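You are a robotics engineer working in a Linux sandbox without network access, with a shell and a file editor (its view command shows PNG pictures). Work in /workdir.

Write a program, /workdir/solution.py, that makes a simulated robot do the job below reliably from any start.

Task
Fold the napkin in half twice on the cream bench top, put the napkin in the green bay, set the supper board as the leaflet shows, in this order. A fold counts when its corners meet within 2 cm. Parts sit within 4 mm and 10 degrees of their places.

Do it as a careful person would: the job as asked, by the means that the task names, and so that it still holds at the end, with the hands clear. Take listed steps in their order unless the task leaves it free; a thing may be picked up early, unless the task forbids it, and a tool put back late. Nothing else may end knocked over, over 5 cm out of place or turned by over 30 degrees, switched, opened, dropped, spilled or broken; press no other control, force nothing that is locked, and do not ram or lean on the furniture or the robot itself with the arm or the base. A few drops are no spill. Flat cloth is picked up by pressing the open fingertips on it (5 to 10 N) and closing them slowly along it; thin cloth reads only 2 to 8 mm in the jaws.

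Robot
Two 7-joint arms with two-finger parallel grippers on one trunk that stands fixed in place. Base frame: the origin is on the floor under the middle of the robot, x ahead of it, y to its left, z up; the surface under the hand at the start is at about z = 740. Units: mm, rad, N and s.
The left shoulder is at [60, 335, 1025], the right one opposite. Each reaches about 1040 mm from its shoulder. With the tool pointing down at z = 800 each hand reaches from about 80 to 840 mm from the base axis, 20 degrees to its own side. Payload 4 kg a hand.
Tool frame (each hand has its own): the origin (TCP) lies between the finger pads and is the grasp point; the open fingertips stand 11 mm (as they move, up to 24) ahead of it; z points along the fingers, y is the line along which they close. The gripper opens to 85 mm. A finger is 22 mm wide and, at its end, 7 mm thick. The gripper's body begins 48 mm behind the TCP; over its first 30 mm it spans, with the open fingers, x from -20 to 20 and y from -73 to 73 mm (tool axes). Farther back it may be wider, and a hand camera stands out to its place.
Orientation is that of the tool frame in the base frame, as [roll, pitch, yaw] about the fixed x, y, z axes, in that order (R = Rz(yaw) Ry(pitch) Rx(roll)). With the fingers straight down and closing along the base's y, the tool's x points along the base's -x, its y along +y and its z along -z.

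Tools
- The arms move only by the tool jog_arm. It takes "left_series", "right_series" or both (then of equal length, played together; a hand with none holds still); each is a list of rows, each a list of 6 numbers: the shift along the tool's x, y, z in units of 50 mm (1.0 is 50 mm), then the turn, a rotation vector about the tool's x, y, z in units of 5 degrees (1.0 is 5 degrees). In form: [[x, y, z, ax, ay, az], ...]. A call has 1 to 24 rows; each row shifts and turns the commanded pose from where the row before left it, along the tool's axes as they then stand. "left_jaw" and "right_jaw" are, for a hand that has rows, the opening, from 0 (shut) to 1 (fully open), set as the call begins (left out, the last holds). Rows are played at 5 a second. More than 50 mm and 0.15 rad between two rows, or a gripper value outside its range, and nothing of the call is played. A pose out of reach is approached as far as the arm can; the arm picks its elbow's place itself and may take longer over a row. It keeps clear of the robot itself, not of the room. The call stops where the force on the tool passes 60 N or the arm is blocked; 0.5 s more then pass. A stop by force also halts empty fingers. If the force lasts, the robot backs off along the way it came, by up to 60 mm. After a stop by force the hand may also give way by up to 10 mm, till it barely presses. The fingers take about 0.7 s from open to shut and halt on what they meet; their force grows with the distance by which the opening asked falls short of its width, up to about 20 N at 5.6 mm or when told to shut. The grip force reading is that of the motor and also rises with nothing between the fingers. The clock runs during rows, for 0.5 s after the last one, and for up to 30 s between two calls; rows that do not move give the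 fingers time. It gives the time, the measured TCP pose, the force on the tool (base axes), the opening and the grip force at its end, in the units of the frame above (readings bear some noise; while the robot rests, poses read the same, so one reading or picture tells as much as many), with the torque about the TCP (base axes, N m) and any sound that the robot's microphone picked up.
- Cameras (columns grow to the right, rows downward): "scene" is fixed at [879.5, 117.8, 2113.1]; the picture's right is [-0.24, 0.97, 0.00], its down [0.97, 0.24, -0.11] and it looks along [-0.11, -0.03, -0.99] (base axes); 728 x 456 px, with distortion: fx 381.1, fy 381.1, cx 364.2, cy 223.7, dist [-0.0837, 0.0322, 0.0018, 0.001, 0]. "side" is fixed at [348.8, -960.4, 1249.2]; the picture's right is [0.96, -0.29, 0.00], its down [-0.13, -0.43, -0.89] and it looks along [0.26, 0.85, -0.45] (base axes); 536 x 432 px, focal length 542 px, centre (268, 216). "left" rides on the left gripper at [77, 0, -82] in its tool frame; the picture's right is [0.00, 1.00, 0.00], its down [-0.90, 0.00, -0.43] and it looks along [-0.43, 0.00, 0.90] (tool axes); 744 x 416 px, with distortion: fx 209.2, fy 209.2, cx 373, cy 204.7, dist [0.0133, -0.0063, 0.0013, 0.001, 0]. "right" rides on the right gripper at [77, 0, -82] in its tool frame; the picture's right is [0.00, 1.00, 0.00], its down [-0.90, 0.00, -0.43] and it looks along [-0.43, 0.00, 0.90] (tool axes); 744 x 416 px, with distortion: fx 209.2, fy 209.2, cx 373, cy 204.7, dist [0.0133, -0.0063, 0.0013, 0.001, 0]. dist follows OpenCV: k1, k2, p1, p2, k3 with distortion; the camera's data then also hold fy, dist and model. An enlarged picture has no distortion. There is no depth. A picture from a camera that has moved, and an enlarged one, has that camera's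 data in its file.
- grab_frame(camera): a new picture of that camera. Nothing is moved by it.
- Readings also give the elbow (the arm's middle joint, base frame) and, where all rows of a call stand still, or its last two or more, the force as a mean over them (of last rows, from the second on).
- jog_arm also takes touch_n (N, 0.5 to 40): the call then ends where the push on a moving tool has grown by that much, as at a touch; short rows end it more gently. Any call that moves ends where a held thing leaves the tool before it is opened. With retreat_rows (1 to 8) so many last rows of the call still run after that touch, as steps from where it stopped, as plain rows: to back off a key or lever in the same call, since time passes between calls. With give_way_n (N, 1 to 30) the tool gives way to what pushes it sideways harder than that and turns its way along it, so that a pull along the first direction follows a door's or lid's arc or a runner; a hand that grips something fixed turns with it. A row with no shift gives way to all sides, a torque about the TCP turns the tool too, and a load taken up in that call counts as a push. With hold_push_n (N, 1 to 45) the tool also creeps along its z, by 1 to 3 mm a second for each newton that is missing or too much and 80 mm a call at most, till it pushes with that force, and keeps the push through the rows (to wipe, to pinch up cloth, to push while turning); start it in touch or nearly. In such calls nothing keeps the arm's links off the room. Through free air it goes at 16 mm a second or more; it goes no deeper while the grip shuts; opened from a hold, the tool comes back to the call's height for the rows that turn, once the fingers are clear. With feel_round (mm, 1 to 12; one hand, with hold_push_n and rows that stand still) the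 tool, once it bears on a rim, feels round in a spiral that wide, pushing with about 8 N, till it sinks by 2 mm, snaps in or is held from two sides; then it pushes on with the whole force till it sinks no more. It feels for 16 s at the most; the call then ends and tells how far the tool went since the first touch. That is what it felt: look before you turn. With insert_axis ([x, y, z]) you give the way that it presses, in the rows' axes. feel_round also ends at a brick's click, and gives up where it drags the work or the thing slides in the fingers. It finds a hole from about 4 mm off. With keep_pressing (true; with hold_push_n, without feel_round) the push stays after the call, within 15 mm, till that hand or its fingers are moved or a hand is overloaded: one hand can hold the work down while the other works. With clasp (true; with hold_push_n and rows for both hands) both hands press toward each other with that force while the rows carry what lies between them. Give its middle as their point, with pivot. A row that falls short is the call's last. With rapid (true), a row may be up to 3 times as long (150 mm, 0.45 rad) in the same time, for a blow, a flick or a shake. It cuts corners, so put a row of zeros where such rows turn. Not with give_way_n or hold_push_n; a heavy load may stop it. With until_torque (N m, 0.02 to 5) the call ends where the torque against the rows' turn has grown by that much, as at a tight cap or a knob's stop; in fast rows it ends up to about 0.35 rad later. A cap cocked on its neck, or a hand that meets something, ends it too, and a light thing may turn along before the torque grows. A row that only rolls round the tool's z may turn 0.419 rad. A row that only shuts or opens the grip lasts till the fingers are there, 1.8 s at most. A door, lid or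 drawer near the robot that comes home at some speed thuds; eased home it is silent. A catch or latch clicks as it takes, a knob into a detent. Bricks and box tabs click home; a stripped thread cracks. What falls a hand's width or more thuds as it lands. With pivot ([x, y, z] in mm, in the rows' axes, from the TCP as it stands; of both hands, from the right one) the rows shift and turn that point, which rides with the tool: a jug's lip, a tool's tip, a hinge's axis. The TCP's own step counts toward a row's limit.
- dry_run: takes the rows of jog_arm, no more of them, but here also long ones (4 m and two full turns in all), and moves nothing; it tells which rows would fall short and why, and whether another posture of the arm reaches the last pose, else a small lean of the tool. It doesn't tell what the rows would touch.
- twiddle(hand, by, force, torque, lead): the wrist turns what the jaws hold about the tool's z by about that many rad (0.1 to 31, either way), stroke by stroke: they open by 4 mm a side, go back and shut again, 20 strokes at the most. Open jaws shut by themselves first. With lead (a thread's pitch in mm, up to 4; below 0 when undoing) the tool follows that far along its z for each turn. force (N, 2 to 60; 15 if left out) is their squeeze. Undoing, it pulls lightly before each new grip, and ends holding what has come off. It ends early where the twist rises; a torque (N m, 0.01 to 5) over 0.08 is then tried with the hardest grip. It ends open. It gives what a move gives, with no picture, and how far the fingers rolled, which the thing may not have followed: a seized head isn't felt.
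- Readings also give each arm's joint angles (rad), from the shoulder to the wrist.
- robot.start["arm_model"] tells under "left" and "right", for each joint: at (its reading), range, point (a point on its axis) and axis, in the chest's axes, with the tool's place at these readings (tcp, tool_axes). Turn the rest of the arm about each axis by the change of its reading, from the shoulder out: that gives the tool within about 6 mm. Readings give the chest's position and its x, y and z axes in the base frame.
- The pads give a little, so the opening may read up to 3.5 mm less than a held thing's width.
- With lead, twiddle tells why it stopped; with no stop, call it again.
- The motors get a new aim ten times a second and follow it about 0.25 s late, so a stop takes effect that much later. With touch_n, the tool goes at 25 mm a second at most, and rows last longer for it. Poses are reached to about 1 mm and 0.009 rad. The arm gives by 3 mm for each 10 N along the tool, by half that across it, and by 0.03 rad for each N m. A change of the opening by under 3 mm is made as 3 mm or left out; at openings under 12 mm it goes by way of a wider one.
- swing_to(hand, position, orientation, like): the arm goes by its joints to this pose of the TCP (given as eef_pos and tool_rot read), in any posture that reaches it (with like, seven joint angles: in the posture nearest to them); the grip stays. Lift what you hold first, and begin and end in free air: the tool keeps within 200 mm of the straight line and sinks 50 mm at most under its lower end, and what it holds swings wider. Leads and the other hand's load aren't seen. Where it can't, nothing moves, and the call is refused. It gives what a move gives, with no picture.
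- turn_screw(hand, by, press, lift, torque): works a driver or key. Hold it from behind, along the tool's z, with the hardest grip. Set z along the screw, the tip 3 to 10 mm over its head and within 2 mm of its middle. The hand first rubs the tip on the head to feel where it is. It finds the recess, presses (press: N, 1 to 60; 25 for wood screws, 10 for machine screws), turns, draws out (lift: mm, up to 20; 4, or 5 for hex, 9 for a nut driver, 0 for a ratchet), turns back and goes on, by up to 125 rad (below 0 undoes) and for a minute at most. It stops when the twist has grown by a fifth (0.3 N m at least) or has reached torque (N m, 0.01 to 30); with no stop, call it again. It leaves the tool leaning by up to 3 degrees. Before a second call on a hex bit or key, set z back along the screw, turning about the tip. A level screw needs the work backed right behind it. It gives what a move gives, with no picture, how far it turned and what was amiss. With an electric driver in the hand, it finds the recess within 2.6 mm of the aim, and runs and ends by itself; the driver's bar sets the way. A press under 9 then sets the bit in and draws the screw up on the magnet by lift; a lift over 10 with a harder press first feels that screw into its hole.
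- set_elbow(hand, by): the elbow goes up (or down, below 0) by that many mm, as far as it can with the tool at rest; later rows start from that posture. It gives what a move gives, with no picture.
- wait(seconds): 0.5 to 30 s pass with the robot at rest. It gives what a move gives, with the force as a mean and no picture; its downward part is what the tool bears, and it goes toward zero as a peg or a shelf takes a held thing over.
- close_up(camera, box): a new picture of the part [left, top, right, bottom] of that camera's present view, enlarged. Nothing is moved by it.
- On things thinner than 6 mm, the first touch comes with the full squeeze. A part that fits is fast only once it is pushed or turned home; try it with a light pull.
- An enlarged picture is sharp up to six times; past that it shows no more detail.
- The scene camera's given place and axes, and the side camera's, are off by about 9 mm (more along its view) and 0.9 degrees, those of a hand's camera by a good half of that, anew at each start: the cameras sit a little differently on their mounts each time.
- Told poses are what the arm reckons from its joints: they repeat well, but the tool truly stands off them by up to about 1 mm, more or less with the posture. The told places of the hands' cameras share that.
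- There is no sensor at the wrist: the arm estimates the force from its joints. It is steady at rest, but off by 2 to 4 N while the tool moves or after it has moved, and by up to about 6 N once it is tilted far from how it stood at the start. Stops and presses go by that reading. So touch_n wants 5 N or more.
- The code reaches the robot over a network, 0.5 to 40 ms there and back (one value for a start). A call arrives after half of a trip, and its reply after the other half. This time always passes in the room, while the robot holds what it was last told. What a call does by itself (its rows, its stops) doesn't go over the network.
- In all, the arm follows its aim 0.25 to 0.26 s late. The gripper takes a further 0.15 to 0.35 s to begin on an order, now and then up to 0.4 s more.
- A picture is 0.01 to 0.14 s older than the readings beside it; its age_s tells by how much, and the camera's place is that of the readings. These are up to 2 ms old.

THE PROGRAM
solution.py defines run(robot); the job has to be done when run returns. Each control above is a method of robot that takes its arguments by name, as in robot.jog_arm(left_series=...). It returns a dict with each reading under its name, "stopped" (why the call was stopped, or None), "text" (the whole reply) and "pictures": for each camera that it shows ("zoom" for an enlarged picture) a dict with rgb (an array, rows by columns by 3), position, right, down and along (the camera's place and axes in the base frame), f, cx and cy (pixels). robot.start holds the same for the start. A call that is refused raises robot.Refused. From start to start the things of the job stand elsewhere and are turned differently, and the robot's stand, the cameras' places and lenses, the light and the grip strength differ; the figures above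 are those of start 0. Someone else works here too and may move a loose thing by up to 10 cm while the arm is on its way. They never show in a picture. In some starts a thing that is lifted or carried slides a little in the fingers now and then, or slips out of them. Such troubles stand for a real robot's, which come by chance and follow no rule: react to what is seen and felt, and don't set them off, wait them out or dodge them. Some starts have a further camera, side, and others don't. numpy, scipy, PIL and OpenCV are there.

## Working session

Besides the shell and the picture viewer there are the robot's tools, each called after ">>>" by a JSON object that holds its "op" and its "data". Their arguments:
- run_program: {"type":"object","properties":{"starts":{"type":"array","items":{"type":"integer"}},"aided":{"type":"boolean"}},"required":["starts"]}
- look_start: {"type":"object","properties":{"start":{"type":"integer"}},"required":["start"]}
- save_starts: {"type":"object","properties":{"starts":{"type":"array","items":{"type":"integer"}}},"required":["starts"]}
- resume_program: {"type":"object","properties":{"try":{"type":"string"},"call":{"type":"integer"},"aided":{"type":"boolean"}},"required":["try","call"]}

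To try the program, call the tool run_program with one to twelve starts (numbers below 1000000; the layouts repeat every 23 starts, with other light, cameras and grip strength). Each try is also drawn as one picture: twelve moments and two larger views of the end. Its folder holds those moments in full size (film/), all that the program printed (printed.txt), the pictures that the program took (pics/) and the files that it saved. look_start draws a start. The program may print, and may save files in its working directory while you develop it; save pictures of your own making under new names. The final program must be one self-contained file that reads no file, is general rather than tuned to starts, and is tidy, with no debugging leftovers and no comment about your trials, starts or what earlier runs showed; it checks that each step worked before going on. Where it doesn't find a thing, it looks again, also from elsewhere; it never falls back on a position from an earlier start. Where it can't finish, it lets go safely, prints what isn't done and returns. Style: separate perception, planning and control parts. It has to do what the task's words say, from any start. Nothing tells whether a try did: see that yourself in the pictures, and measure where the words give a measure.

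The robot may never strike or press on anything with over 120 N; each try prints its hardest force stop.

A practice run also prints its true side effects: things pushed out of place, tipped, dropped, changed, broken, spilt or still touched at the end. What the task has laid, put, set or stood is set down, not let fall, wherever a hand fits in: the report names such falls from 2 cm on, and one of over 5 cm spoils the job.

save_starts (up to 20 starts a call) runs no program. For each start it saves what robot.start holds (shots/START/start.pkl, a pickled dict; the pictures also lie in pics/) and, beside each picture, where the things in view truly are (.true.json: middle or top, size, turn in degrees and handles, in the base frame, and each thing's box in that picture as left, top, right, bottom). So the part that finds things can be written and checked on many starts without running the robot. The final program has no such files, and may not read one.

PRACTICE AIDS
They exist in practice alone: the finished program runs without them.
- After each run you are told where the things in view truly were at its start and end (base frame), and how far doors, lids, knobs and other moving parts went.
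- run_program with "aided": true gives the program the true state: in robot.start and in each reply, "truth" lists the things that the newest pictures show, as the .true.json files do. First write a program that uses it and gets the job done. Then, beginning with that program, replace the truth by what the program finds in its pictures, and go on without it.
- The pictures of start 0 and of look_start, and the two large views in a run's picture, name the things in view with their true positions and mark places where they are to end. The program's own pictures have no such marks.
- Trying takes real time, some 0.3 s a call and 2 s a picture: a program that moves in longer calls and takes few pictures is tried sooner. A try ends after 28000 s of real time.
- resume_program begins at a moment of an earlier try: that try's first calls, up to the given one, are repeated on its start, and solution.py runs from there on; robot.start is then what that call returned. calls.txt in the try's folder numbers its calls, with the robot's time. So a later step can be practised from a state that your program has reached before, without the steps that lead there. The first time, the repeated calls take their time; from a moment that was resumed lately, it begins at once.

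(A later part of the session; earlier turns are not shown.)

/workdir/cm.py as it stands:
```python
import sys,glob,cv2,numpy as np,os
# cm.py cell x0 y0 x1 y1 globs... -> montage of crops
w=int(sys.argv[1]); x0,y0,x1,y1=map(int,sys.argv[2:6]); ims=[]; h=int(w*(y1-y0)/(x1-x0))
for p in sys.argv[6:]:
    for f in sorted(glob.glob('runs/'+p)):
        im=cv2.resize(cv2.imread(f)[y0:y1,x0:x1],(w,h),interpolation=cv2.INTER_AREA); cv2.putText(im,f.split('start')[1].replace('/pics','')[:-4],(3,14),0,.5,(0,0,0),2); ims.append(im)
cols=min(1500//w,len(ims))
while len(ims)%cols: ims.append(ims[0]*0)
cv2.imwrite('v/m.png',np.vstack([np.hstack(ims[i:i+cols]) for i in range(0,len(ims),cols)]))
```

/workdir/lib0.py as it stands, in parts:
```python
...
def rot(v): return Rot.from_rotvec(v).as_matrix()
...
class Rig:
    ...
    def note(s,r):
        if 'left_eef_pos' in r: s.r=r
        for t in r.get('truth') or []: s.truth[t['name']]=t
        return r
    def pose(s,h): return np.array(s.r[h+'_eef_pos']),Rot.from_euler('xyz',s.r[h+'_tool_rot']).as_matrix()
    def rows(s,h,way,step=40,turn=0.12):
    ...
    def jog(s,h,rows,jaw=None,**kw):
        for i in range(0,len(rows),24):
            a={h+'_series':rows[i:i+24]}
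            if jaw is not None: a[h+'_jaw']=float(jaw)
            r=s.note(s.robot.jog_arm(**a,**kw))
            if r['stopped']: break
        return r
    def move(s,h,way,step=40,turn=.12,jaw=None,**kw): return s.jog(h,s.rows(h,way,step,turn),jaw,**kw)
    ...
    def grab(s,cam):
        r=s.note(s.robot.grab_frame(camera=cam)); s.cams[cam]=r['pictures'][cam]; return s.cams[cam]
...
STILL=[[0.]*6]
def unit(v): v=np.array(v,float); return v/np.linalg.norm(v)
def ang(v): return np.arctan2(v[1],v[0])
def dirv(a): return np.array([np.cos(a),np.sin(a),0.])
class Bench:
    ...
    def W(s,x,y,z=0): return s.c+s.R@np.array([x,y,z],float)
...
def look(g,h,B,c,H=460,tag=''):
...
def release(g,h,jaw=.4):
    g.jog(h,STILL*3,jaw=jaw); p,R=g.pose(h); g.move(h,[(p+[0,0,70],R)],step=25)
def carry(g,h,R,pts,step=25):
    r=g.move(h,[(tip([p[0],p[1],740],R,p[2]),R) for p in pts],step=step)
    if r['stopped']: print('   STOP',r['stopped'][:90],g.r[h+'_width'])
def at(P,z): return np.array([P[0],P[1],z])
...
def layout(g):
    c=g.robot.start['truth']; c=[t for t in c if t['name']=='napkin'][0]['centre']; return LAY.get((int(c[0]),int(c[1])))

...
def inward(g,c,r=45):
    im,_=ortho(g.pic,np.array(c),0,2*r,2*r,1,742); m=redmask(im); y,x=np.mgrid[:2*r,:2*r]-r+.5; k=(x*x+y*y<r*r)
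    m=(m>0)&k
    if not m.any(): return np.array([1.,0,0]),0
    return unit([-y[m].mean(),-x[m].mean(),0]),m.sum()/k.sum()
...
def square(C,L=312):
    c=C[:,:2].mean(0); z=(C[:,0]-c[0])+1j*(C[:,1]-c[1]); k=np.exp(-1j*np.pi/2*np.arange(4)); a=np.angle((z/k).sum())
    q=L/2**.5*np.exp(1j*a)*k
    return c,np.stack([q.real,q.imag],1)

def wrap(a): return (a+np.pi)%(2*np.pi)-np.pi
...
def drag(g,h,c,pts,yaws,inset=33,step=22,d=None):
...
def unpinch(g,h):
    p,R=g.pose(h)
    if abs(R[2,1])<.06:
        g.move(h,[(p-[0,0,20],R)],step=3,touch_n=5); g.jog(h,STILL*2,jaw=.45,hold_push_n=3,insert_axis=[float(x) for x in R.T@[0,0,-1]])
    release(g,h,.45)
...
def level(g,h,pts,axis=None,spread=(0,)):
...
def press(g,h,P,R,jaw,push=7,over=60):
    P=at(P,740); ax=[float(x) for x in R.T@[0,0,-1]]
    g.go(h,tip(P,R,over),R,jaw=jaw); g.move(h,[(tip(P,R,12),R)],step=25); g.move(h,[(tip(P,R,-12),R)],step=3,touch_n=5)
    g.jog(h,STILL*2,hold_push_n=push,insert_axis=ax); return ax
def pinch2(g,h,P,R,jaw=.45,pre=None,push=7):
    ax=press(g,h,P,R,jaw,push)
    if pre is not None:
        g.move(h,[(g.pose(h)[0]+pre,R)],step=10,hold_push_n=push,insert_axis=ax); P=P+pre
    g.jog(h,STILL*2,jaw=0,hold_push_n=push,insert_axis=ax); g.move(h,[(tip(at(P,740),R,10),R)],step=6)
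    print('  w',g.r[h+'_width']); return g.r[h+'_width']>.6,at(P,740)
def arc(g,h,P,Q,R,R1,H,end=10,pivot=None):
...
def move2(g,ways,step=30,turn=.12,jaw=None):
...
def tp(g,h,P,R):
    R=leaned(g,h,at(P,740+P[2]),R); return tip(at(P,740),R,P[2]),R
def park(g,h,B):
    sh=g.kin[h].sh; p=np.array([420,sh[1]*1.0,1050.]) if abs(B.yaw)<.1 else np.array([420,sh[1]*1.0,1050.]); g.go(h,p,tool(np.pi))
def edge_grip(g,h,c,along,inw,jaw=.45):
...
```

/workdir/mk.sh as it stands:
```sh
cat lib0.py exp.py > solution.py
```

>>> {"op": "resume_program", "data": {"try": "013_start10", "call": 72, "aided": true}}

```text
start 10: the program ran to its end; ended at 188 s after 46 calls; force stops 0; side effects: none; picture: runs/022_start10/film.png
truly, at the start (base frame, mm): napkin middle [674.0, 239.0, 755.0], its own corners [[711.0, 274.0, 741.0], [757.0, 208.0, 752.0], [683.0, 139.0, 741.0], [564.0, 319.0, 741.0]], 35% lying open; cream bench top top [840.0, 30.0, 740.0], turned -90.0 degrees; green bay top [762.0, -252.0, 752.0], turned 93.0 degrees; milk bottle middle [644.0, -483.0, 786.0], turned -134.0 degrees; candle holder middle [562.0, -15.0, 757.0], turned -120.0 degrees; clementine middle [575.0, -113.0, 760.0], turned -84.0 degrees; mince pie middle [586.0, -213.0, 751.0], turned -72.0 degrees; mince pie middle [574.0, -307.0, 751.0], turned -66.0 degrees; candle middle [839.0, -455.0, 766.0], turned 6.0 degrees; candle ring middle [534.0, 66.0, 744.0], turned 114.0 degrees; carrot middle [667.0, -416.0, 749.0], turned -1.0 degrees; candle rest middle [555.0, -390.0, 748.0], turned -90.0 degrees
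truly, at the end (base frame, mm): napkin middle [628.0, 407.0, 749.0], its own corners [[536.0, 344.0, 751.0], [573.0, 412.0, 741.0], [552.0, 366.0, 741.0], [564.0, 352.0, 741.0]], 24% lying open; cream bench top top [840.0, 30.0, 740.0], turned -90.0 degrees; green bay top [762.0, -252.0, 752.0], turned 93.0 degrees; milk bottle middle [644.0, -483.0, 786.0], turned -134.0 degrees; candle holder middle [562.0, -15.0, 757.0], turned -120.0 degrees; clementine middle [575.0, -113.0, 760.0], turned -84.0 degrees; mince pie middle [586.0, -213.0, 751.0], turned -72.0 degrees; mince pie middle [574.0, -307.0, 751.0], turned -66.0 degrees; candle middle [839.0, -455.0, 766.0], turned 6.0 degrees; candle ring middle [534.0, 66.0, 744.0], turned 114.0 degrees; carrot middle [667.0, -416.0, 749.0], turned -1.0 degrees; candle rest middle [555.0, -390.0, 748.0], turned -90.0 degrees
0  -291,160,12 -304,470,1 4,483,12 14,175,7 752.0 0.97
layout 10
  grip right [ 0. 10.]
  w 2.0
  grip left [0. 0.]
  w 2.0
  short [5, 2]
half -164,191,128 -166,439,135 -271,460,1 -284,149,2 2.0 2.0
down -288,175,3 -281,423,7 -272,460,1 -285,148,7 2.0 2.0
[0.2, -1.5, 3.7] [1.2, 2.3, 2.7]
[1.8, -2.3, 5.9] [1.3, 3.5, 2.2]
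[1.3, -1.2, 3.2] [1.0, 2.0, 1.1]
1 f -290,143,3 -280,443,4 -273,464,1 -285,146,1 754.0 0.5
  w 2.8
2 r -304,314,11 -267,382,1 -288,336,1 -276,322,1 765.0 0.24
```

```bash
cd /workdir; python3 cm.py 370 100 130 370 400 '02[12]*/o0[12].png'
```

```text
(no output)
```

View /workdir/v/m.png

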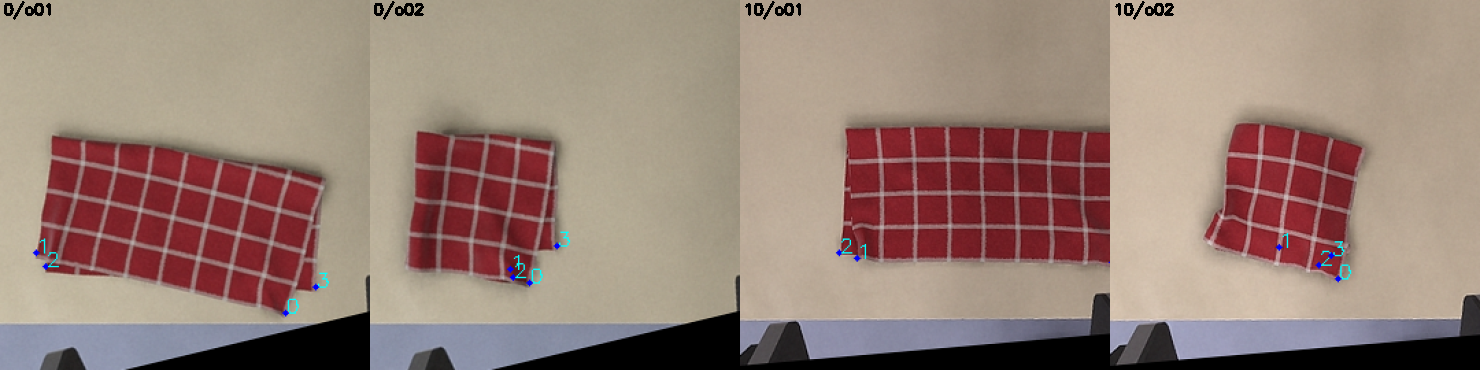

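```bash
cd /workdir
grep -n close_up runs/022_start10/calls.txt | cut -c1-70 | tail -3
cat > exp.py <<'E'
def run(robot):
    g=Rig(robot); B=Bench(g.truth['cream bench top']); h='left'
    def L(tag=''): return look(g,h,B,B.W(-130,360),tag=tag)
    C=L(); e=unit(at(C[1]+C[2]-C[0]-C[3],0)); w=np.cross(e,[0,0,1.]); c=C.mean(0)
    for i,(jaw,push,s,t) in enumerate([(.55,7,0,70),(.55,12,0,70),(.8,7,0,70),(.8,12,0,70),(.35,4,0,70),(.45,3,0,70),(.55,7,0,130),(.55,12,0,130),(.55,7,0,12),(.55,12,0,12),(.8,10,0,12),(.45,4,-120,12),(.45,10,-120,12)]):
        P=at(c+w*t+e*s,740); R=level(g,h,[P],ang(e)); ax=press(g,h,P,R,jaw,push,30); z=g.pose(h)[0][2]; t0=g.r['time']
        g.jog(h,STILL*2,jaw=0,hold_push_n=push,insert_axis=ax); t1=g.r['time']-t0; w0=g.r[h+'_width']; z1=g.pose(h)[0][2]; g.jog(h,STILL*3)
        print(jaw,push,s,t,'z',z,z1,'t',round(t1,1),'w',w0,g.r[h+'_width'],g.r[h+'_grasp_force'])
        if i in(0,2,4,8,10): 
            p=g.pose(h)[0]; g.move(h,[(p+[0,0,15],R)],step=8); g.grab(h); g.move(h,[(p,R)],step=5)
        g.jog(h,STILL*2,jaw=jaw,hold_push_n=4,insert_axis=ax); g.move(h,[(g.pose(h)[0]+[0,0,30],R)])
    L()
E
sh mk.sh
```

```text
76:76 114.4 s close_up
106:106 165.0 s close_up
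118:118 188.2 s close_up
```

>>> {"op": "resume_program", "data": {"try": "022_start10", "call": 106, "aided": true}}

```text
start 10: the program ran to its end; ended at 344 s after 126 calls; force stops 0; side effects: none; picture: runs/023_start10/film.png
truly, at the start (base frame, mm): napkin middle [674.0, 239.0, 755.0], its own corners [[711.0, 274.0, 741.0], [757.0, 208.0, 752.0], [683.0, 139.0, 741.0], [564.0, 319.0, 741.0]], 35% lying open; cream bench top top [840.0, 30.0, 740.0], turned -90.0 degrees; green bay top [762.0, -252.0, 752.0], turned 93.0 degrees; milk bottle middle [644.0, -483.0, 786.0], turned -134.0 degrees; candle holder middle [562.0, -15.0, 757.0], turned -120.0 degrees; clementine middle [575.0, -113.0, 760.0], turned -84.0 degrees; mince pie middle [586.0, -213.0, 751.0], turned -72.0 degrees; mince pie middle [574.0, -307.0, 751.0], turned -66.0 degrees; candle middle [839.0, -455.0, 766.0], turned 6.0 degrees; candle ring middle [534.0, 66.0, 744.0], turned 114.0 degrees; carrot middle [667.0, -416.0, 749.0], turned -1.0 degrees; candle rest middle [555.0, -390.0, 748.0], turned -90.0 degrees
truly, at the end (base frame, mm): napkin middle [638.0, 304.0, 746.0], its own corners [[543.0, 235.0, 745.0], [558.0, 387.0, 745.0], [559.0, 408.0, 741.0], [552.0, 212.0, 741.0]], 35% lying open; cream bench top top [840.0, 30.0, 740.0], turned -90.0 degrees; green bay top [762.0, -252.0, 752.0], turned 93.0 degrees; milk bottle middle [644.0, -483.0, 786.0], turned -134.0 degrees; candle holder middle [562.0, -15.0, 757.0], turned -120.0 degrees; clementine middle [575.0, -113.0, 760.0], turned -84.0 degrees; mince pie middle [586.0, -213.0, 751.0], turned -72.0 degrees; mince pie middle [574.0, -307.0, 751.0], turned -66.0 degrees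; candle middle [839.0, -455.0, 766.0], turned 6.0 degrees; candle ring middle [534.0, 66.0, 744.0], turned 114.0 degrees; carrot middle [667.0, -416.0, 749.0], turned -1.0 degrees; candle rest middle [555.0, -390.0, 748.0], turned -90.0 degrees
0  -290,143,3 -280,443,4 -273,464,1 -285,146,1 754.0 0.5
0.55 7 0 70 z 762.8 765.6 t 5.7 w 2.8 2.8 12.9
0.55 12 0 70 z 762.7 765.6 t 5.7 w 4.3 4.3 6.0
0.8 7 0 70 z 758.1 765.5 t 5.7 w 2.8 2.8 3.9
0.8 12 0 70 z 757.7 765.4 t 5.7 w 3.6 3.6 5.4
0.35 4 0 70 z 765.2 766.8 t 2.7 w 4.3 4.3 27.5
0.45 3 0 70 z 764.2 765.8 t 5.7 w 4.3 4.3 8.2
0.55 7 0 130 z 765.0 767.7 t 2.9 w 4.1 4.1 28.2
0.55 12 0 130 z 763.8 767.2 t 5.7 w 6.0 6.0 13.9
0.55 7 0 12 z 763.7 765.9 t 2.7 w 3.6 3.6 28.1
0.55 12 0 12 z 763.4 766.6 t 5.7 w 6.9 6.9 12.7
0.8 10 0 12 z 758.4 765.8 t 5.7 w 5.2 5.2 3.8
0.45 4 -120 12 z 763.7 765.1 t 1.5 w 0.0 0.0 22.7
0.45 10 -120 12 z 763.6 765.0 t 1.5 w 0.0 0.0 22.8
1  -297,205,5 -282,357,5 -281,378,1 -288,182,1 770.0 0.35
```

```bash
cd /workdir; python3 cm.py 370 250 100 500 300 '023*/pics/1[1-9]*left.png'
```

```text
(no output)
```

View /workdir/v/m.png

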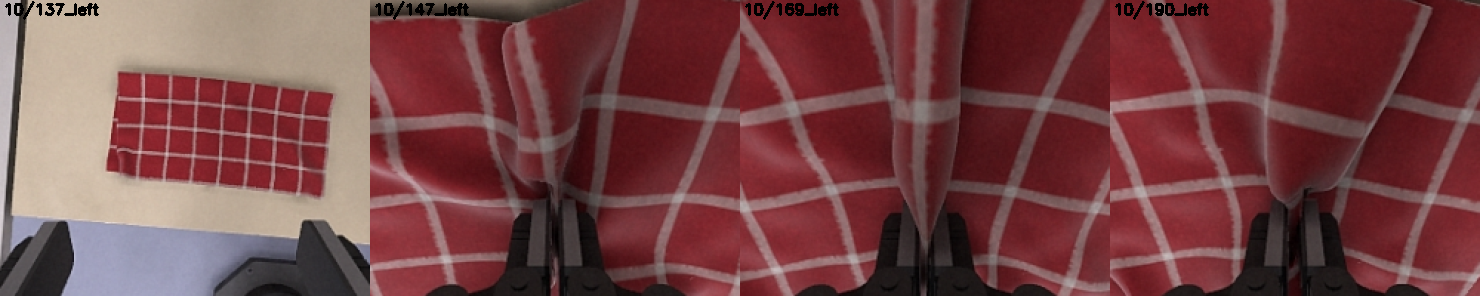

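```bash
cd /workdir
cat >> lib0.py <<'E'
def jog2(g,rows,jaw=None,**kw):
    a={h+'_series':rows[h] for h in rows}
    if jaw is not None: a.update({h+'_jaw':float(jaw) for h in rows})
    return g.note(g.robot.jog_arm(**a,**kw))
E
cat > exp.py <<'E'
def run(robot):
    g=Rig(robot); B=Bench(g.truth['cream bench top']); k=layout(g); h,wk=('right','left') if k in(5,19) else ('left','right'); HS=('left','right')
    V=lambda x,y,z=0: at(B.W(x,y),z); D=lambda a: np.radians(a)+B.yaw
    def L(tag=''): return look(g,h,B,B.W(-150,360),tag=tag)
    def peek(tag):
        g.grab(h); C=np.array(g.truth['napkin']['own_corners'])
        print(tag,*['%d,%d,%d'%tuple(B.L(c)) for c in C],g.r['left_width'],g.r['right_width']); return C
    C=L()
    drag(g,h,C[3],[V(-200,460,25),V(-60,500,25),V(90,450,25),V(90,450,3)],[D(70),D(30),D(10),D(10)]); unpinch(g,h); C=L()
    if wk=='right': drag(g,h,C[1],[V(-290,195,15),V(-290,195,3)],[D(-125)]*2)
    else: drag(g,h,C[2],[V(-280,470,15),V(-280,470,3)],[D(135)]*2)
    unpinch(g,h); C=L()
    dl,fl=inward(g,C[2]); dr,fr=inward(g,C[1])
    if max(fl,fr)>.4: print('hidden',fl,fr); return
    al={'left':rot([0,0,-np.pi/4])@dl,'right':rot([0,0,np.pi/4])@dr}; iw={'left':rot([0,0,np.pi/4])@dl,'right':rot([0,0,-np.pi/4])@dr}; cn={'left':C[2],'right':C[1]}
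    G={}
    for a in (wk,h):
        P,R=edge_grip(g,a,cn[a],al[a],iw[a]); G[a]=dict(R=R,x=(P-cn[a])@iw[a],y=(P-cn[a])@al[a],a=ang(al[a]*(1 if a=='right' else -1)),P=P)
    sg={'left':1,'right':-1}
    def hand(a,x,z,c,an,out=0):
        e=dirv(an); w=np.cross(e,[0,0,1.]); return at(c+w*(x+G[a]['x'])+e*sg[a]*(156-G[a]['y']-15+out),z),rot([0,0,wrap(an-G[a]['a'])])@G[a]['R']
    def both(pts,c,an,step=25,out=0): move2(g,{a:[tp(g,a,*hand(a,x,z,c,an,out)) for x,z in pts] for a in HS},step)
    c,an=(V(-290,285),D(72)) if k in(1,20) else (V(-305,325),D(90))
    ways={}
    for a in HS:
        Q,R1=hand(a,20,0,c,an); w=Rot.from_matrix(R1@G[a]['R'].T).as_rotvec()
        ways[a]=[tp(g,a,at(G[a]['P']+(Q-G[a]['P'])*f,z),rot(w*f)@G[a]['R']) for f,z in((0,40),(.3,120),(.7,200),(1,270))]
    move2(g,ways,30)
    both([(-25,320)],c,an); robot.wait(seconds=1); peek('hang')
    both([(-20,290),(135,135)],c,an,20); C=peek('half'); g.grab(wk)
    c=at((C[3]+C[0])/2,0); an=ang(C[3]-C[0])
    both([(80,100),(10,30),(0,7)],c,an,20); peek('down')
    for a in HS: p,R=g.pose(a); g.move(a,[(p-[0,0,15],R)],step=3,touch_n=5)
    jog2(g,{a:STILL*2 for a in HS},hold_push_n=5)
    for j,d in ((.2,8),(.45,11),(None,10)):
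        jog2(g,{a:[[float(x) for x in g.pose(a)[1].T@dirv(an)*sg[a]*d/3/50]+[0.,0,0]]*3 for a in HS},jaw=j,hold_push_n=5)
    move2(g,{a:[(g.pose(a)[0]+[0,0,70],g.pose(a)[1])] for a in HS})
    park(g,wk,B); C=L('f1'); print('gaps',[round(np.linalg.norm((C[i]-C[j])[:2])) for i,j in((2,3),(1,0))])
    e=unit(at(C[2]+C[3]-C[0]-C[1],0)); w=np.cross(e,[0,0,1.]); c=at(C.mean(0),0)
    if k%2:
        P=at(c+w*70+e*(-10),740); R=level(g,h,[P],ang(e)); ok,P=pinch2(g,h,P,R,jaw=.55)
        carry(g,h,R,[at(P,100),at(P-e*70,175),at(P-e*55,150),at(P+e*85,15),at(P+e*95,6)],20); release(g,h,.3)
    else:
        P=at((C[2]+C[3])/2+w*62-e*28,740); R=level(g,h,[P],ang(e)); ok,P=pinch2(g,h,P,R,jaw=.45); O=c+w*62+e*60
        carry(g,h,R,[at(P,60),at(P-e*60,200),at(O+e*10,295),at(O+e*5,265),at(O-e*140,120)],20); C=peek('half2')
        T=at((C[0]+C[1])/2+w*62-e*47,0)
        carry(g,h,R,[at(T-e*60,80),at(T-e*5,25),at(T,10)],20); peek('down2'); p,R=g.pose(h); g.move(h,[(p-[0,0,15],R)],step=3,touch_n=5); ax=[float(x) for x in R.T@[0,0,-1]]
        g.jog(h,STILL*2,hold_push_n=5,insert_axis=ax)
        for j,d in ((.2,8),(.45,11)): g.jog(h,[[float(x) for x in R.T@e*d/3/50]+[0.,0,0]]*3,jaw=j,hold_push_n=5,insert_axis=ax)
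        g.move(h,[(g.pose(h)[0]+[0,0,70],R)])
    C=L('f2'); print('spread',round(max(np.linalg.norm((a-b)[:2]) for a in C for b in C)))
E
sed -i "s/    print('  w',g.r\[h+'_width'\]); return/    (g.r[h+'_width']>.6 or print('  miss')); return/" lib0.py; sh mk.sh
```

```text
(no output)
```

>>> {"op": "run_program", "data": {"starts": [0,20,2,9,10,19,3,18], "aided": true}}

```text
start 0: the program ran to its end; ended at 136 s after 83 calls; force stops 0; side effects: none; picture: runs/024_start0/film.png
truly, at the start (base frame, mm): napkin middle [689.0, 391.0, 754.0], its own corners [[719.0, 417.0, 740.0], [767.0, 352.0, 741.0], [667.0, 270.0, 744.0], [620.0, 516.0, 741.0]], 35% lying open; cream bench top top [840.0, 130.0, 740.0], turned -90.0 degrees; green bay top [730.0, 60.0, 752.0], turned -90.0 degrees; milk bottle middle [681.0, -400.0, 786.0], turned -165.0 degrees; candle holder middle [556.0, 103.0, 757.0], turned 154.0 degrees; clementine middle [570.0, 15.0, 760.0], turned -110.0 degrees; mince pie middle [563.0, -109.0, 751.0], turned -1.0 degrees; mince pie middle [565.0, -211.0, 751.0], turned -168.0 degrees; candle middle [641.0, -319.0, 766.0], turned 61.0 degrees; candle ring middle [579.0, 197.0, 744.0], turned -71.0 degrees; carrot middle [768.0, -303.0, 749.0], turned 20.0 degrees; candle rest middle [555.0, -290.0, 748.0], turned -90.0 degrees; supper board middle [730.0, -40.0, 753.0], turned -90.0 degrees
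truly, at the end (base frame, mm): napkin middle [605.0, 467.0, 748.0], its own corners [[556.0, 560.0, 741.0], [529.0, 530.0, 741.0], [544.0, 522.0, 746.0], [568.0, 531.0, 742.0]], 25% lying open; cream bench top top [840.0, 130.0, 740.0], turned -90.0 degrees; green bay top [730.0, 60.0, 752.0], turned -90.0 degrees; milk bottle middle [681.0, -400.0, 786.0], turned -165.0 degrees; candle holder middle [556.0, 103.0, 757.0], turned 154.0 degrees; clementine middle [570.0, 15.0, 760.0], turned -110.0 degrees; mince pie middle [563.0, -109.0, 751.0], turned -1.0 degrees; mince pie middle [565.0, -211.0, 751.0], turned -168.0 degrees; candle middle [641.0, -319.0, 766.0], turned 61.0 degrees; candle ring middle [579.0, 197.0, 744.0], turned -71.0 degrees; carrot middle [768.0, -303.0, 749.0], turned 20.0 degrees; candle rest middle [555.0, -290.0, 748.0], turned -90.0 degrees
0  -121,287,0 -73,222,1 -173,140,4 -220,386,1 787.0 0.35
1  -106,294,1 -191,231,1 -182,527,2 113,463,1 779.0 0.65
2  -163,229,1 -307,173,8 -273,466,2 36,405,4 773.0 0.76
  grip right [20. 30.]
  grip left [0. 0.]
hang -306,169,50 -336,205,326 -330,439,306 -290,475,47 2.3 2.3
half -279,165,1 -177,205,138 -171,440,120 -287,474,5 2.3 2.1
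down -279,165,1 -287,200,14 -287,446,2 -287,476,7 2.3 2.1
  short [2, 6]
3 f1 -276,161,1 -285,171,5 -285,479,3 -287,478,1 753.0 0.51
gaps [2, 13]
half2 -288,420,1 -310,389,1 -280,254,122 -280,250,106 3.7 38.0
down2 -286,424,1 -310,393,1 -287,385,19 -282,379,3 3.7 38.0
4 f2 -284,430,1 -311,400,1 -296,392,6 -272,401,2 779.0 0.25
spread 40

start 20: the program ran to its end; ended at 173 s after 116 calls; force stops 0; side effects: none; picture: runs/024_start20/film.png
truly, at the start (base frame, mm): napkin middle [271.0, 755.0, 755.0], its own corners [[268.0, 787.0, 741.0], [343.0, 790.0, 741.0], [352.0, 726.0, 741.0], [134.0, 715.0, 741.0]], 34% lying open; cream bench top top [538.0, 650.0, 740.0], turned -45.0 degrees; green bay top [509.0, 523.0, 752.0], turned -45.0 degrees; milk bottle middle [853.0, 280.0, 786.0], turned -74.0 degrees; candle holder middle [394.0, 418.0, 757.0], turned -51.0 degrees; clementine middle [457.0, 303.0, 760.0], turned -57.0 degrees; mince pie middle [801.0, 138.0, 751.0], turned -145.0 degrees; mince pie middle [539.0, 239.0, 751.0], turned -28.0 degrees; candle middle [716.0, 117.0, 766.0], turned 134.0 degrees; candle ring middle [382.0, 347.0, 744.0], turned -43.0 degrees; carrot middle [766.0, 202.0, 749.0], turned 48.0 degrees; supper board middle [580.0, 452.0, 753.0], turned -45.0 degrees; candle rest middle [633.0, 152.0, 748.0], turned -45.0 degrees
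truly, at the end (base frame, mm): napkin middle [273.0, 743.0, 753.0], its own corners [[316.0, 822.0, 741.0], [184.0, 753.0, 741.0], [271.0, 816.0, 753.0], [390.0, 778.0, 742.0]], 27% lying open; cream bench top top [538.0, 650.0, 740.0], turned -45.0 degrees; green bay top [509.0, 523.0, 752.0], turned -45.0 degrees; milk bottle middle [853.0, 280.0, 786.0], turned -74.0 degrees; candle holder middle [394.0, 418.0, 757.0], turned -51.0 degrees; clementine middle [457.0, 303.0, 760.0], turned -57.0 degrees; mince pie middle [801.0, 138.0, 751.0], turned -145.0 degrees; mince pie middle [539.0, 239.0, 751.0], turned -28.0 degrees; candle middle [716.0, 117.0, 766.0], turned 134.0 degrees; candle ring middle [382.0, 347.0, 744.0], turned -43.0 degrees; carrot middle [766.0, 202.0, 749.0], turned 48.0 degrees
0  -94,287,1 -38,236,1 -77,185,1 -239,331,1 792.0 0.34
1  -83,313,1 -144,233,1 -149,545,1 140,455,7 784.0 0.61
2  -172,240,1 -310,161,3 -257,463,1 41,388,8 776.0 0.72
  grip right [10. 50.]
  GO short 155.4987819041646 [1.83, 1.36, 0.88, 0.72, -0.4, 0.52, -0.64] [1.621, 0.911, 0.339, 1.187, 0.084, 0.499, -0.035] None
  miss
  GO short 156.53032252540925 [1.75, 1.32, 0.59, 0.68, 0.06, 0.52, -0.86] [1.576, 0.911, 0.243, 1.206, 0.244, 0.468, -0.154] None
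  miss
  GO short 160.00928172866864 [1.74, 1.34, 0.59, 0.64, 0.06, 0.54, -0.86] [1.576, 0.915, 0.244, 1.211, 0.246, 0.461, -0.155] None
  miss
  grip left [0. 0.]
  miss
  miss
  miss
  short [247, 214]
  short [268, 253]
hang -172,240,1 -310,161,3 -257,463,1 41,388,8 0.0 0.0
  short [172, 198]
half -172,240,1 -310,161,3 -257,463,1 41,388,8 0.0 0.0
  STOP stopped in row 1 (left hand): the arm was blocked (arm near the other arm); the 
  short [295, 309]
down -172,240,1 -310,161,3 -257,463,1 41,388,8 0.0 0.0
3 f1 -172,240,1 -310,161,3 -257,463,1 41,388,8 776.0 0.72
gaps [309, 159]
half2 -36,280,1 -176,325,1 -70,294,18 -104,223,54 2.1 38.1
down2 -35,280,1 -177,323,1 -69,306,13 -13,188,1 2.1 38.1
4 f2 -35,278,1 -177,323,1 -71,306,13 -14,195,2 794.0 0.27
spread 208

start 2: the program ran to its end; ended at 152 s after 94 calls; force stops 0; side effects: none; picture: runs/024_start2/film.png
truly, at the start (base frame, mm): napkin middle [653.0, 288.0, 755.0], its own corners [[676.0, 315.0, 741.0], [737.0, 261.0, 741.0], [672.0, 187.0, 741.0], [540.0, 365.0, 741.0]], 32% lying open; cream bench top top [840.0, 30.0, 740.0], turned -90.0 degrees; green bay top [730.0, -40.0, 752.0], turned -90.0 degrees; milk bottle middle [766.0, -468.0, 786.0], turned -176.0 degrees; candle holder middle [545.0, -58.0, 757.0], turned -55.0 degrees; clementine middle [576.0, 104.0, 760.0], turned 109.0 degrees; mince pie middle [565.0, -148.0, 751.0], turned -52.0 degrees; mince pie middle [569.0, -241.0, 751.0], turned -81.0 degrees; candle middle [594.0, -491.0, 766.0], turned 140.0 degrees; candle ring middle [688.0, 112.0, 744.0], turned -69.0 degrees; carrot middle [694.0, -386.0, 749.0], turned -1.0 degrees; candle rest middle [555.0, -390.0, 748.0], turned -90.0 degrees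; supper board middle [730.0, -140.0, 753.0], turned -90.0 degrees
truly, at the end (base frame, mm): napkin middle [646.0, 507.0, 750.0], its own corners [[669.0, 452.0, 741.0], [541.0, 576.0, 741.0], [656.0, 470.0, 754.0], [664.0, 604.0, 755.0]], 26% lying open; cream bench top top [840.0, 30.0, 740.0], turned -90.0 degrees; green bay top [730.0, -40.0, 752.0], turned -90.0 degrees; milk bottle middle [766.0, -468.0, 786.0], turned -176.0 degrees; candle holder middle [545.0, -58.0, 757.0], turned -55.0 degrees; clementine middle [576.0, 104.0, 760.0], turned 109.0 degrees; mince pie middle [565.0, -148.0, 751.0], turned -52.0 degrees; mince pie middle [569.0, -241.0, 751.0], turned -81.0 degrees; candle middle [594.0, -491.0, 766.0], turned 140.0 degrees; candle ring middle [688.0, 112.0, 744.0], turned -69.0 degrees; carrot middle [694.0, -386.0, 749.0], turned -1.0 degrees; candle rest middle [555.0, -390.0, 748.0], turned -90.0 degrees
0  -164,285,1 -103,231,1 -168,157,1 -300,335,1 789.0 0.32
1  -131,329,1 -214,288,1 -131,586,1 135,461,5 768.0 0.65
2  -197,232,1 -309,166,10 -283,468,1 24,413,3 771.0 0.71
  grip right [0.  7.5]
  miss
  miss
  miss
  grip left [0. 0.]
hang -217,284,1 -356,514,58 -329,444,307 -268,518,59 2.3 0.0
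half -210,292,1 -303,510,1 -170,445,121 -280,502,1 2.3 0.0
down -210,292,1 -312,507,1 -281,517,1 -287,501,1 2.3 0.0
  short [4, 5]
3 f1 -204,287,1 -316,513,1 -280,547,1 -290,506,1 784.0 0.32
gaps [42, 252]
half2 -174,412,1 -281,561,1 -210,425,88 -163,565,20 1.9 38.0
down2 -171,414,1 -293,542,1 -183,443,10 -164,565,17 1.9 38.0
4 f2 -171,422,1 -299,546,1 -184,440,14 -176,574,15 774.0 0.26
spread 178

start 9: the program ran to its end; ended at 154 s after 89 calls; force stops 0; side effects: none; picture: runs/024_start9/film.png
truly, at the start (base frame, mm): napkin middle [692.0, 393.0, 757.0], its own corners [[718.0, 434.0, 741.0], [776.0, 372.0, 752.0], [712.0, 326.0, 741.0], [578.0, 474.0, 741.0]], 32% lying open; cream bench top top [840.0, 130.0, 740.0], turned -90.0 degrees; green bay top [730.0, 60.0, 752.0], turned -90.0 degrees; milk bottle middle [576.0, -398.0, 786.0], turned -138.0 degrees; candle holder middle [544.0, 67.0, 757.0], turned -37.0 degrees; clementine middle [568.0, -17.0, 760.0], turned -148.0 degrees; mince pie middle [576.0, -121.0, 751.0], turned 172.0 degrees; mince pie middle [695.0, -391.0, 751.0], turned -126.0 degrees; candle middle [843.0, -342.0, 766.0], turned 44.0 degrees; candle ring middle [605.0, 215.0, 744.0], turned 100.0 degrees; carrot middle [681.0, -294.0, 749.0], turned 10.0 degrees; candle rest middle [555.0, -290.0, 748.0], turned -90.0 degrees; supper board middle [730.0, -40.0, 753.0], turned -90.0 degrees
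truly, at the end (base frame, mm): napkin middle [612.0, 608.0, 751.0], its own corners [[633.0, 433.0, 744.0], [596.0, 641.0, 741.0], [667.0, 670.0, 741.0], [627.0, 624.0, 740.0]], 34% lying open; cream bench top top [840.0, 130.0, 740.0], turned -90.0 degrees; green bay top [730.0, 60.0, 752.0], turned -90.0 degrees; milk bottle middle [576.0, -398.0, 786.0], turned -138.0 degrees; candle holder middle [544.0, 67.0, 757.0], turned -37.0 degrees; clementine middle [568.0, -17.0, 760.0], turned -148.0 degrees; mince pie middle [576.0, -121.0, 751.0], turned 172.0 degrees; mince pie middle [695.0, -391.0, 751.0], turned -126.0 degrees; candle middle [843.0, -342.0, 766.0], turned 44.0 degrees; candle ring middle [605.0, 215.0, 744.0], turned 100.0 degrees; carrot middle [681.0, -294.0, 749.0], turned 10.0 degrees; candle rest middle [555.0, -290.0, 748.0], turned -90.0 degrees
0  -122,304,1 -64,242,12 -128,196,1 -262,344,1 791.0 0.32
1  -103,318,1 -171,254,1 -146,566,1 127,451,16 783.0 0.6
2  -177,219,1 -307,164,6 -276,465,1 28,415,8 776.0 0.74
  grip right [ 0. 30.]
  miss
  miss
  miss
  grip left [0. 0.]
hang -214,326,3 -344,519,55 -330,444,308 -328,484,52 2.5 0.0
half -212,330,3 -310,513,1 -170,444,123 -312,481,1 2.5 0.0
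  short [123, 111]
down -210,331,3 -315,513,1 -261,549,88 -315,480,1 2.5 0.0
3 f1 -210,331,3 -315,513,1 -257,574,1 -315,480,1 776.0 0.3
gaps [110, 210]
4 f2 -207,303,4 -244,511,1 -173,540,1 -213,494,0 782.0 0.34
spread 239

start 10: the program ran to its end; ended at 142 s after 89 calls; force stops 0; side effects: none; picture: runs/024_start10/film.png
truly, at the start (base frame, mm): napkin middle [674.0, 239.0, 755.0], its own corners [[711.0, 274.0, 741.0], [757.0, 208.0, 752.0], [683.0, 139.0, 741.0], [564.0, 319.0, 741.0]], 35% lying open; cream bench top top [840.0, 30.0, 740.0], turned -90.0 degrees; green bay top [762.0, -252.0, 752.0], turned 93.0 degrees; milk bottle middle [644.0, -483.0, 786.0], turned -134.0 degrees; candle holder middle [562.0, -15.0, 757.0], turned -120.0 degrees; clementine middle [575.0, -113.0, 760.0], turned -84.0 degrees; mince pie middle [586.0, -213.0, 751.0], turned -72.0 degrees; mince pie middle [574.0, -307.0, 751.0], turned -66.0 degrees; candle middle [839.0, -455.0, 766.0], turned 6.0 degrees; candle ring middle [534.0, 66.0, 744.0], turned 114.0 degrees; carrot middle [667.0, -416.0, 749.0], turned -1.0 degrees; candle rest middle [555.0, -390.0, 748.0], turned -90.0 degrees
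truly, at the end (base frame, mm): napkin middle [642.0, 362.0, 748.0], its own corners [[606.0, 346.0, 740.0], [594.0, 429.0, 742.0], [594.0, 359.0, 756.0], [716.0, 383.0, 762.0]], 22% lying open; cream bench top top [840.0, 30.0, 740.0], turned -90.0 degrees; green bay top [762.0, -252.0, 752.0], turned 93.0 degrees; milk bottle middle [644.0, -483.0, 786.0], turned -134.0 degrees; candle holder middle [562.0, -15.0, 757.0], turned -120.0 degrees; clementine middle [575.0, -113.0, 760.0], turned -84.0 degrees; mince pie middle [586.0, -213.0, 751.0], turned -72.0 degrees; mince pie middle [574.0, -307.0, 751.0], turned -66.0 degrees; candle middle [839.0, -455.0, 766.0], turned 6.0 degrees; candle ring middle [534.0, 66.0, 744.0], turned 114.0 degrees; carrot middle [667.0, -416.0, 749.0], turned -1.0 degrees; candle rest middle [555.0, -390.0, 748.0], turned -90.0 degrees
0  -129,244,1 -83,178,12 -157,109,1 -276,289,1 788.0 0.35
1  -102,287,1 -179,225,1 -158,532,3 131,463,10 771.0 0.64
2  -173,225,1 -312,163,7 -260,462,3 41,392,10 777.0 0.73
  grip right [0.  7.5]
  miss
  grip left [0. 0.]
hang -300,179,54 -325,192,315 -334,438,328 -272,479,83 2.0 2.0
half -296,180,1 -164,194,129 -174,438,143 -257,488,1 2.0 2.0
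down -296,180,1 -284,200,2 -267,448,15 -258,488,1 2.0 2.0
3 f1 -297,165,1 -283,172,4 -262,463,9 -267,475,1 762.0 0.48
gaps [13, 16]
half2 -236,313,1 -246,398,2 -287,249,127 -125,348,21 2.8 38.4
down2 -235,313,0 -245,398,2 -248,321,17 -125,347,22 2.8 38.4
4 f2 -234,316,0 -246,399,2 -246,329,16 -124,353,22 776.0 0.22
spread 130

start 19: the program ran to its end; ended at 123 s after 77 calls; force stops 0; side effects: none; picture: runs/024_start19/film.png
truly, at the start (base frame, mm): napkin middle [673.0, -253.0, 755.0], its own corners [[713.0, -270.0, 741.0], [672.0, -335.0, 744.0], [583.0, -325.0, 741.0], [705.0, -115.0, 743.0]], 33% lying open; cream bench top top [615.0, -573.0, 740.0], turned -135.0 degrees; green bay top [488.0, -544.0, 752.0], turned -135.0 degrees; milk bottle middle [234.0, -914.0, 786.0], turned 90.0 degrees; candle holder middle [387.0, -404.0, 757.0], turned -137.0 degrees; clementine middle [302.0, -497.0, 760.0], turned -101.0 degrees; mince pie middle [97.0, -780.0, 751.0], turned -143.0 degrees; mince pie middle [205.0, -598.0, 751.0], turned -124.0 degrees; candle middle [335.0, -950.0, 766.0], turned -99.0 degrees; candle ring middle [519.0, -333.0, 744.0], turned 3.0 degrees; carrot middle [244.0, -808.0, 749.0], turned -32.0 degrees; candle rest middle [117.0, -668.0, 748.0], turned -135.0 degrees
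truly, at the end (base frame, mm): napkin middle [690.0, -200.0, 752.0], its own corners [[565.0, -275.0, 741.0], [624.0, -171.0, 754.0], [614.0, -190.0, 744.0], [733.0, -148.0, 740.0]], 25% lying open; cream bench top top [615.0, -573.0, 740.0], turned -135.0 degrees; green bay top [488.0, -544.0, 752.0], turned -135.0 degrees; milk bottle middle [234.0, -914.0, 786.0], turned 90.0 degrees; candle holder middle [387.0, -404.0, 757.0], turned -137.0 degrees; clementine middle [302.0, -497.0, 760.0], turned -101.0 degrees; mince pie middle [97.0, -780.0, 751.0], turned -143.0 degrees; mince pie middle [205.0, -598.0, 751.0], turned -124.0 degrees; candle middle [335.0, -950.0, 766.0], turned -99.0 degrees; candle ring middle [519.0, -333.0, 744.0], turned 3.0 degrees; carrot middle [244.0, -808.0, 749.0], turned -32.0 degrees
0  -144,283,1 -127,208,4 -197,152,1 -260,387,3 791.0 0.33
1  -120,307,1 -199,260,1 -151,565,1 127,454,15 769.0 0.65
  GO short 12.591130625678641 [0.12, 1.6, -1.05, -0.26, 0.3, 1.43, 1.3] [0.016, 1.525, -1.009, 0.033, 0.293, 1.279, 1.211] None
   miss 1.7 tilt 45
2  -120,306,1 -210,250,1 -304,502,1 4,543,11 780.0 0.66
  grip left [ 0.  12.5]
  grip right [0. 0.]
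hang -317,178,51 -329,206,307 -337,446,312 -275,463,30 1.5 2.1
half -268,155,1 -168,207,122 -175,448,128 -291,461,2 1.5 2.1
down -268,152,1 -267,183,2 -292,429,1 -293,461,2 1.5 2.1
  short [7, 3]
3 f1 -272,159,1 -270,159,4 -294,470,1 -291,472,1 753.0 0.5
gaps [3, 3]
4 f2 -246,175,1 -277,290,14 -271,270,4 -217,383,0 791.0 0.25
spread 211

start 3: the program ran to its end; ended at 55 s after 32 calls; force stops 0; side effects: none; picture: runs/024_start3/film.png
truly, at the start (base frame, mm): napkin middle [642.0, 238.0, 754.0], its own corners [[662.0, 276.0, 741.0], [729.0, 235.0, 741.0], [664.0, 151.0, 741.0], [513.0, 302.0, 741.0]], 36% lying open; cream bench top top [840.0, -20.0, 740.0], turned -90.0 degrees; green bay top [730.0, -90.0, 752.0], turned -90.0 degrees; milk bottle middle [767.0, -539.0, 786.0], turned 11.0 degrees; candle holder middle [565.0, 82.0, 757.0], turned 68.0 degrees; clementine middle [542.0, -185.0, 760.0], turned -102.0 degrees; mince pie middle [561.0, -258.0, 751.0], turned -92.0 degrees; mince pie middle [555.0, -371.0, 751.0], turned -87.0 degrees; candle middle [657.0, -518.0, 766.0], turned 120.0 degrees; candle ring middle [580.0, -13.0, 744.0], turned -16.0 degrees; carrot middle [715.0, -464.0, 749.0], turned 7.0 degrees; candle rest middle [555.0, -440.0, 748.0], turned -90.0 degrees; supper board middle [730.0, -190.0, 753.0], turned -90.0 degrees
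truly, at the end (base frame, mm): napkin middle [676.0, 287.0, 748.0], its own corners [[635.0, 221.0, 741.0], [532.0, 143.0, 745.0], [580.0, 387.0, 741.0], [871.0, 385.0, 741.0]], 65% lying open; cream bench top top [840.0, -20.0, 740.0], turned -90.0 degrees; green bay top [730.0, -90.0, 752.0], turned -90.0 degrees; milk bottle middle [767.0, -539.0, 786.0], turned 11.0 degrees; candle holder middle [565.0, 82.0, 757.0], turned 68.0 degrees; clementine middle [542.0, -185.0, 760.0], turned -102.0 degrees; mince pie middle [561.0, -258.0, 751.0], turned -92.0 degrees; mince pie middle [555.0, -371.0, 751.0], turned -87.0 degrees; candle middle [657.0, -518.0, 766.0], turned 120.0 degrees; candle ring middle [580.0, -13.0, 744.0], turned -16.0 degrees; carrot middle [715.0, -464.0, 749.0], turned 7.0 degrees; candle rest middle [555.0, -440.0, 748.0], turned -90.0 degrees; supper board middle [730.0, -190.0, 753.0], turned -90.0 degrees
0  -178,296,1 -111,255,1 -176,171,1 -327,322,1 792.0 0.36
1  -130,330,1 -225,274,1 -143,480,1 129,453,4 777.0 0.58
2  -205,241,1 -308,163,5 -260,407,1 31,405,1 776.0 0.65
hidden 0.6304893350062736 0.23070890840652447

start 18: the program ran to its end; ended at 137 s after 80 calls; force stops 0; side effects: none; picture: runs/024_start18/film.png
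truly, at the start (base frame, mm): napkin middle [682.0, 228.0, 756.0], its own corners [[714.0, 276.0, 741.0], [754.0, 191.0, 743.0], [693.0, 154.0, 741.0], [586.0, 336.0, 741.0]], 33% lying open; cream bench top top [840.0, -70.0, 740.0], turned -90.0 degrees; green bay top [730.0, -140.0, 752.0], turned -90.0 degrees; milk bottle middle [878.0, -549.0, 786.0], turned 5.0 degrees; candle holder middle [545.0, -153.0, 757.0], turned 11.0 degrees; clementine middle [553.0, -233.0, 760.0], turned -90.0 degrees; mince pie middle [537.0, -352.0, 751.0], turned -63.0 degrees; mince pie middle [782.0, -513.0, 751.0], turned 120.0 degrees; candle middle [610.0, -549.0, 766.0], turned -123.0 degrees; candle ring middle [545.0, 40.0, 744.0], turned 165.0 degrees; carrot middle [656.0, -494.0, 749.0], turned 1.0 degrees; candle rest middle [555.0, -490.0, 748.0], turned -90.0 degrees; supper board middle [730.0, -240.0, 753.0], turned -90.0 degrees
truly, at the end (base frame, mm): napkin middle [609.0, 239.0, 752.0], its own corners [[554.0, 314.0, 743.0], [533.0, 295.0, 741.0], [549.0, 273.0, 742.0], [568.0, 261.0, 742.0]], 21% lying open; cream bench top top [840.0, -70.0, 740.0], turned -90.0 degrees; green bay top [730.0, -140.0, 752.0], turned -90.0 degrees; milk bottle middle [878.0, -549.0, 786.0], turned 5.0 degrees; candle holder middle [545.0, -153.0, 757.0], turned 11.0 degrees; clementine middle [553.0, -233.0, 760.0], turned -90.0 degrees; mince pie middle [537.0, -352.0, 751.0], turned -63.0 degrees; mince pie middle [782.0, -513.0, 751.0], turned 120.0 degrees; candle middle [610.0, -549.0, 766.0], turned -123.0 degrees; candle ring middle [545.0, 40.0, 744.0], turned 165.0 degrees; carrot middle [656.0, -494.0, 749.0], turned 1.0 degrees; candle rest middle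 [555.0, -490.0, 748.0], turned -90.0 degrees; supper board middle [730.0, -240.0, 753.0], turned -90.0 degrees
0  -126,346,1 -86,261,3 -147,224,1 -254,406,1 790.0 0.33
1  -69,335,1 -191,264,1 -139,573,1 123,458,19 785.0 0.64
2  -151,248,1 -312,161,1 -277,467,1 23,398,8 777.0 0.7
  grip right [0. 0.]
  grip left [0. 0.]
hang -328,190,46 -325,211,308 -338,439,319 -284,476,54 2.0 2.0
half -292,179,1 -164,212,124 -177,440,135 -280,477,9 2.0 2.0
down -292,175,1 -285,202,2 -290,442,6 -280,477,9 2.0 2.0
  short [2, 6]
3 f1 -293,157,1 -287,163,7 -287,455,1 -284,474,2 762.0 0.5
gaps [19, 8]
half2 -292,373,5 -306,362,1 -279,249,115 -281,247,91 3.2 37.2
down2 -292,374,6 -308,361,1 -284,344,16 -277,324,6 3.2 37.2
4 f2 -286,384,3 -307,365,1 -291,343,2 -272,331,2 787.0 0.21
spread 55
```

```bash
cd /workdir; python3 cm.py 187 40 60 400 400 '024*/o0[1234].png'
```

```text
(no output)
```

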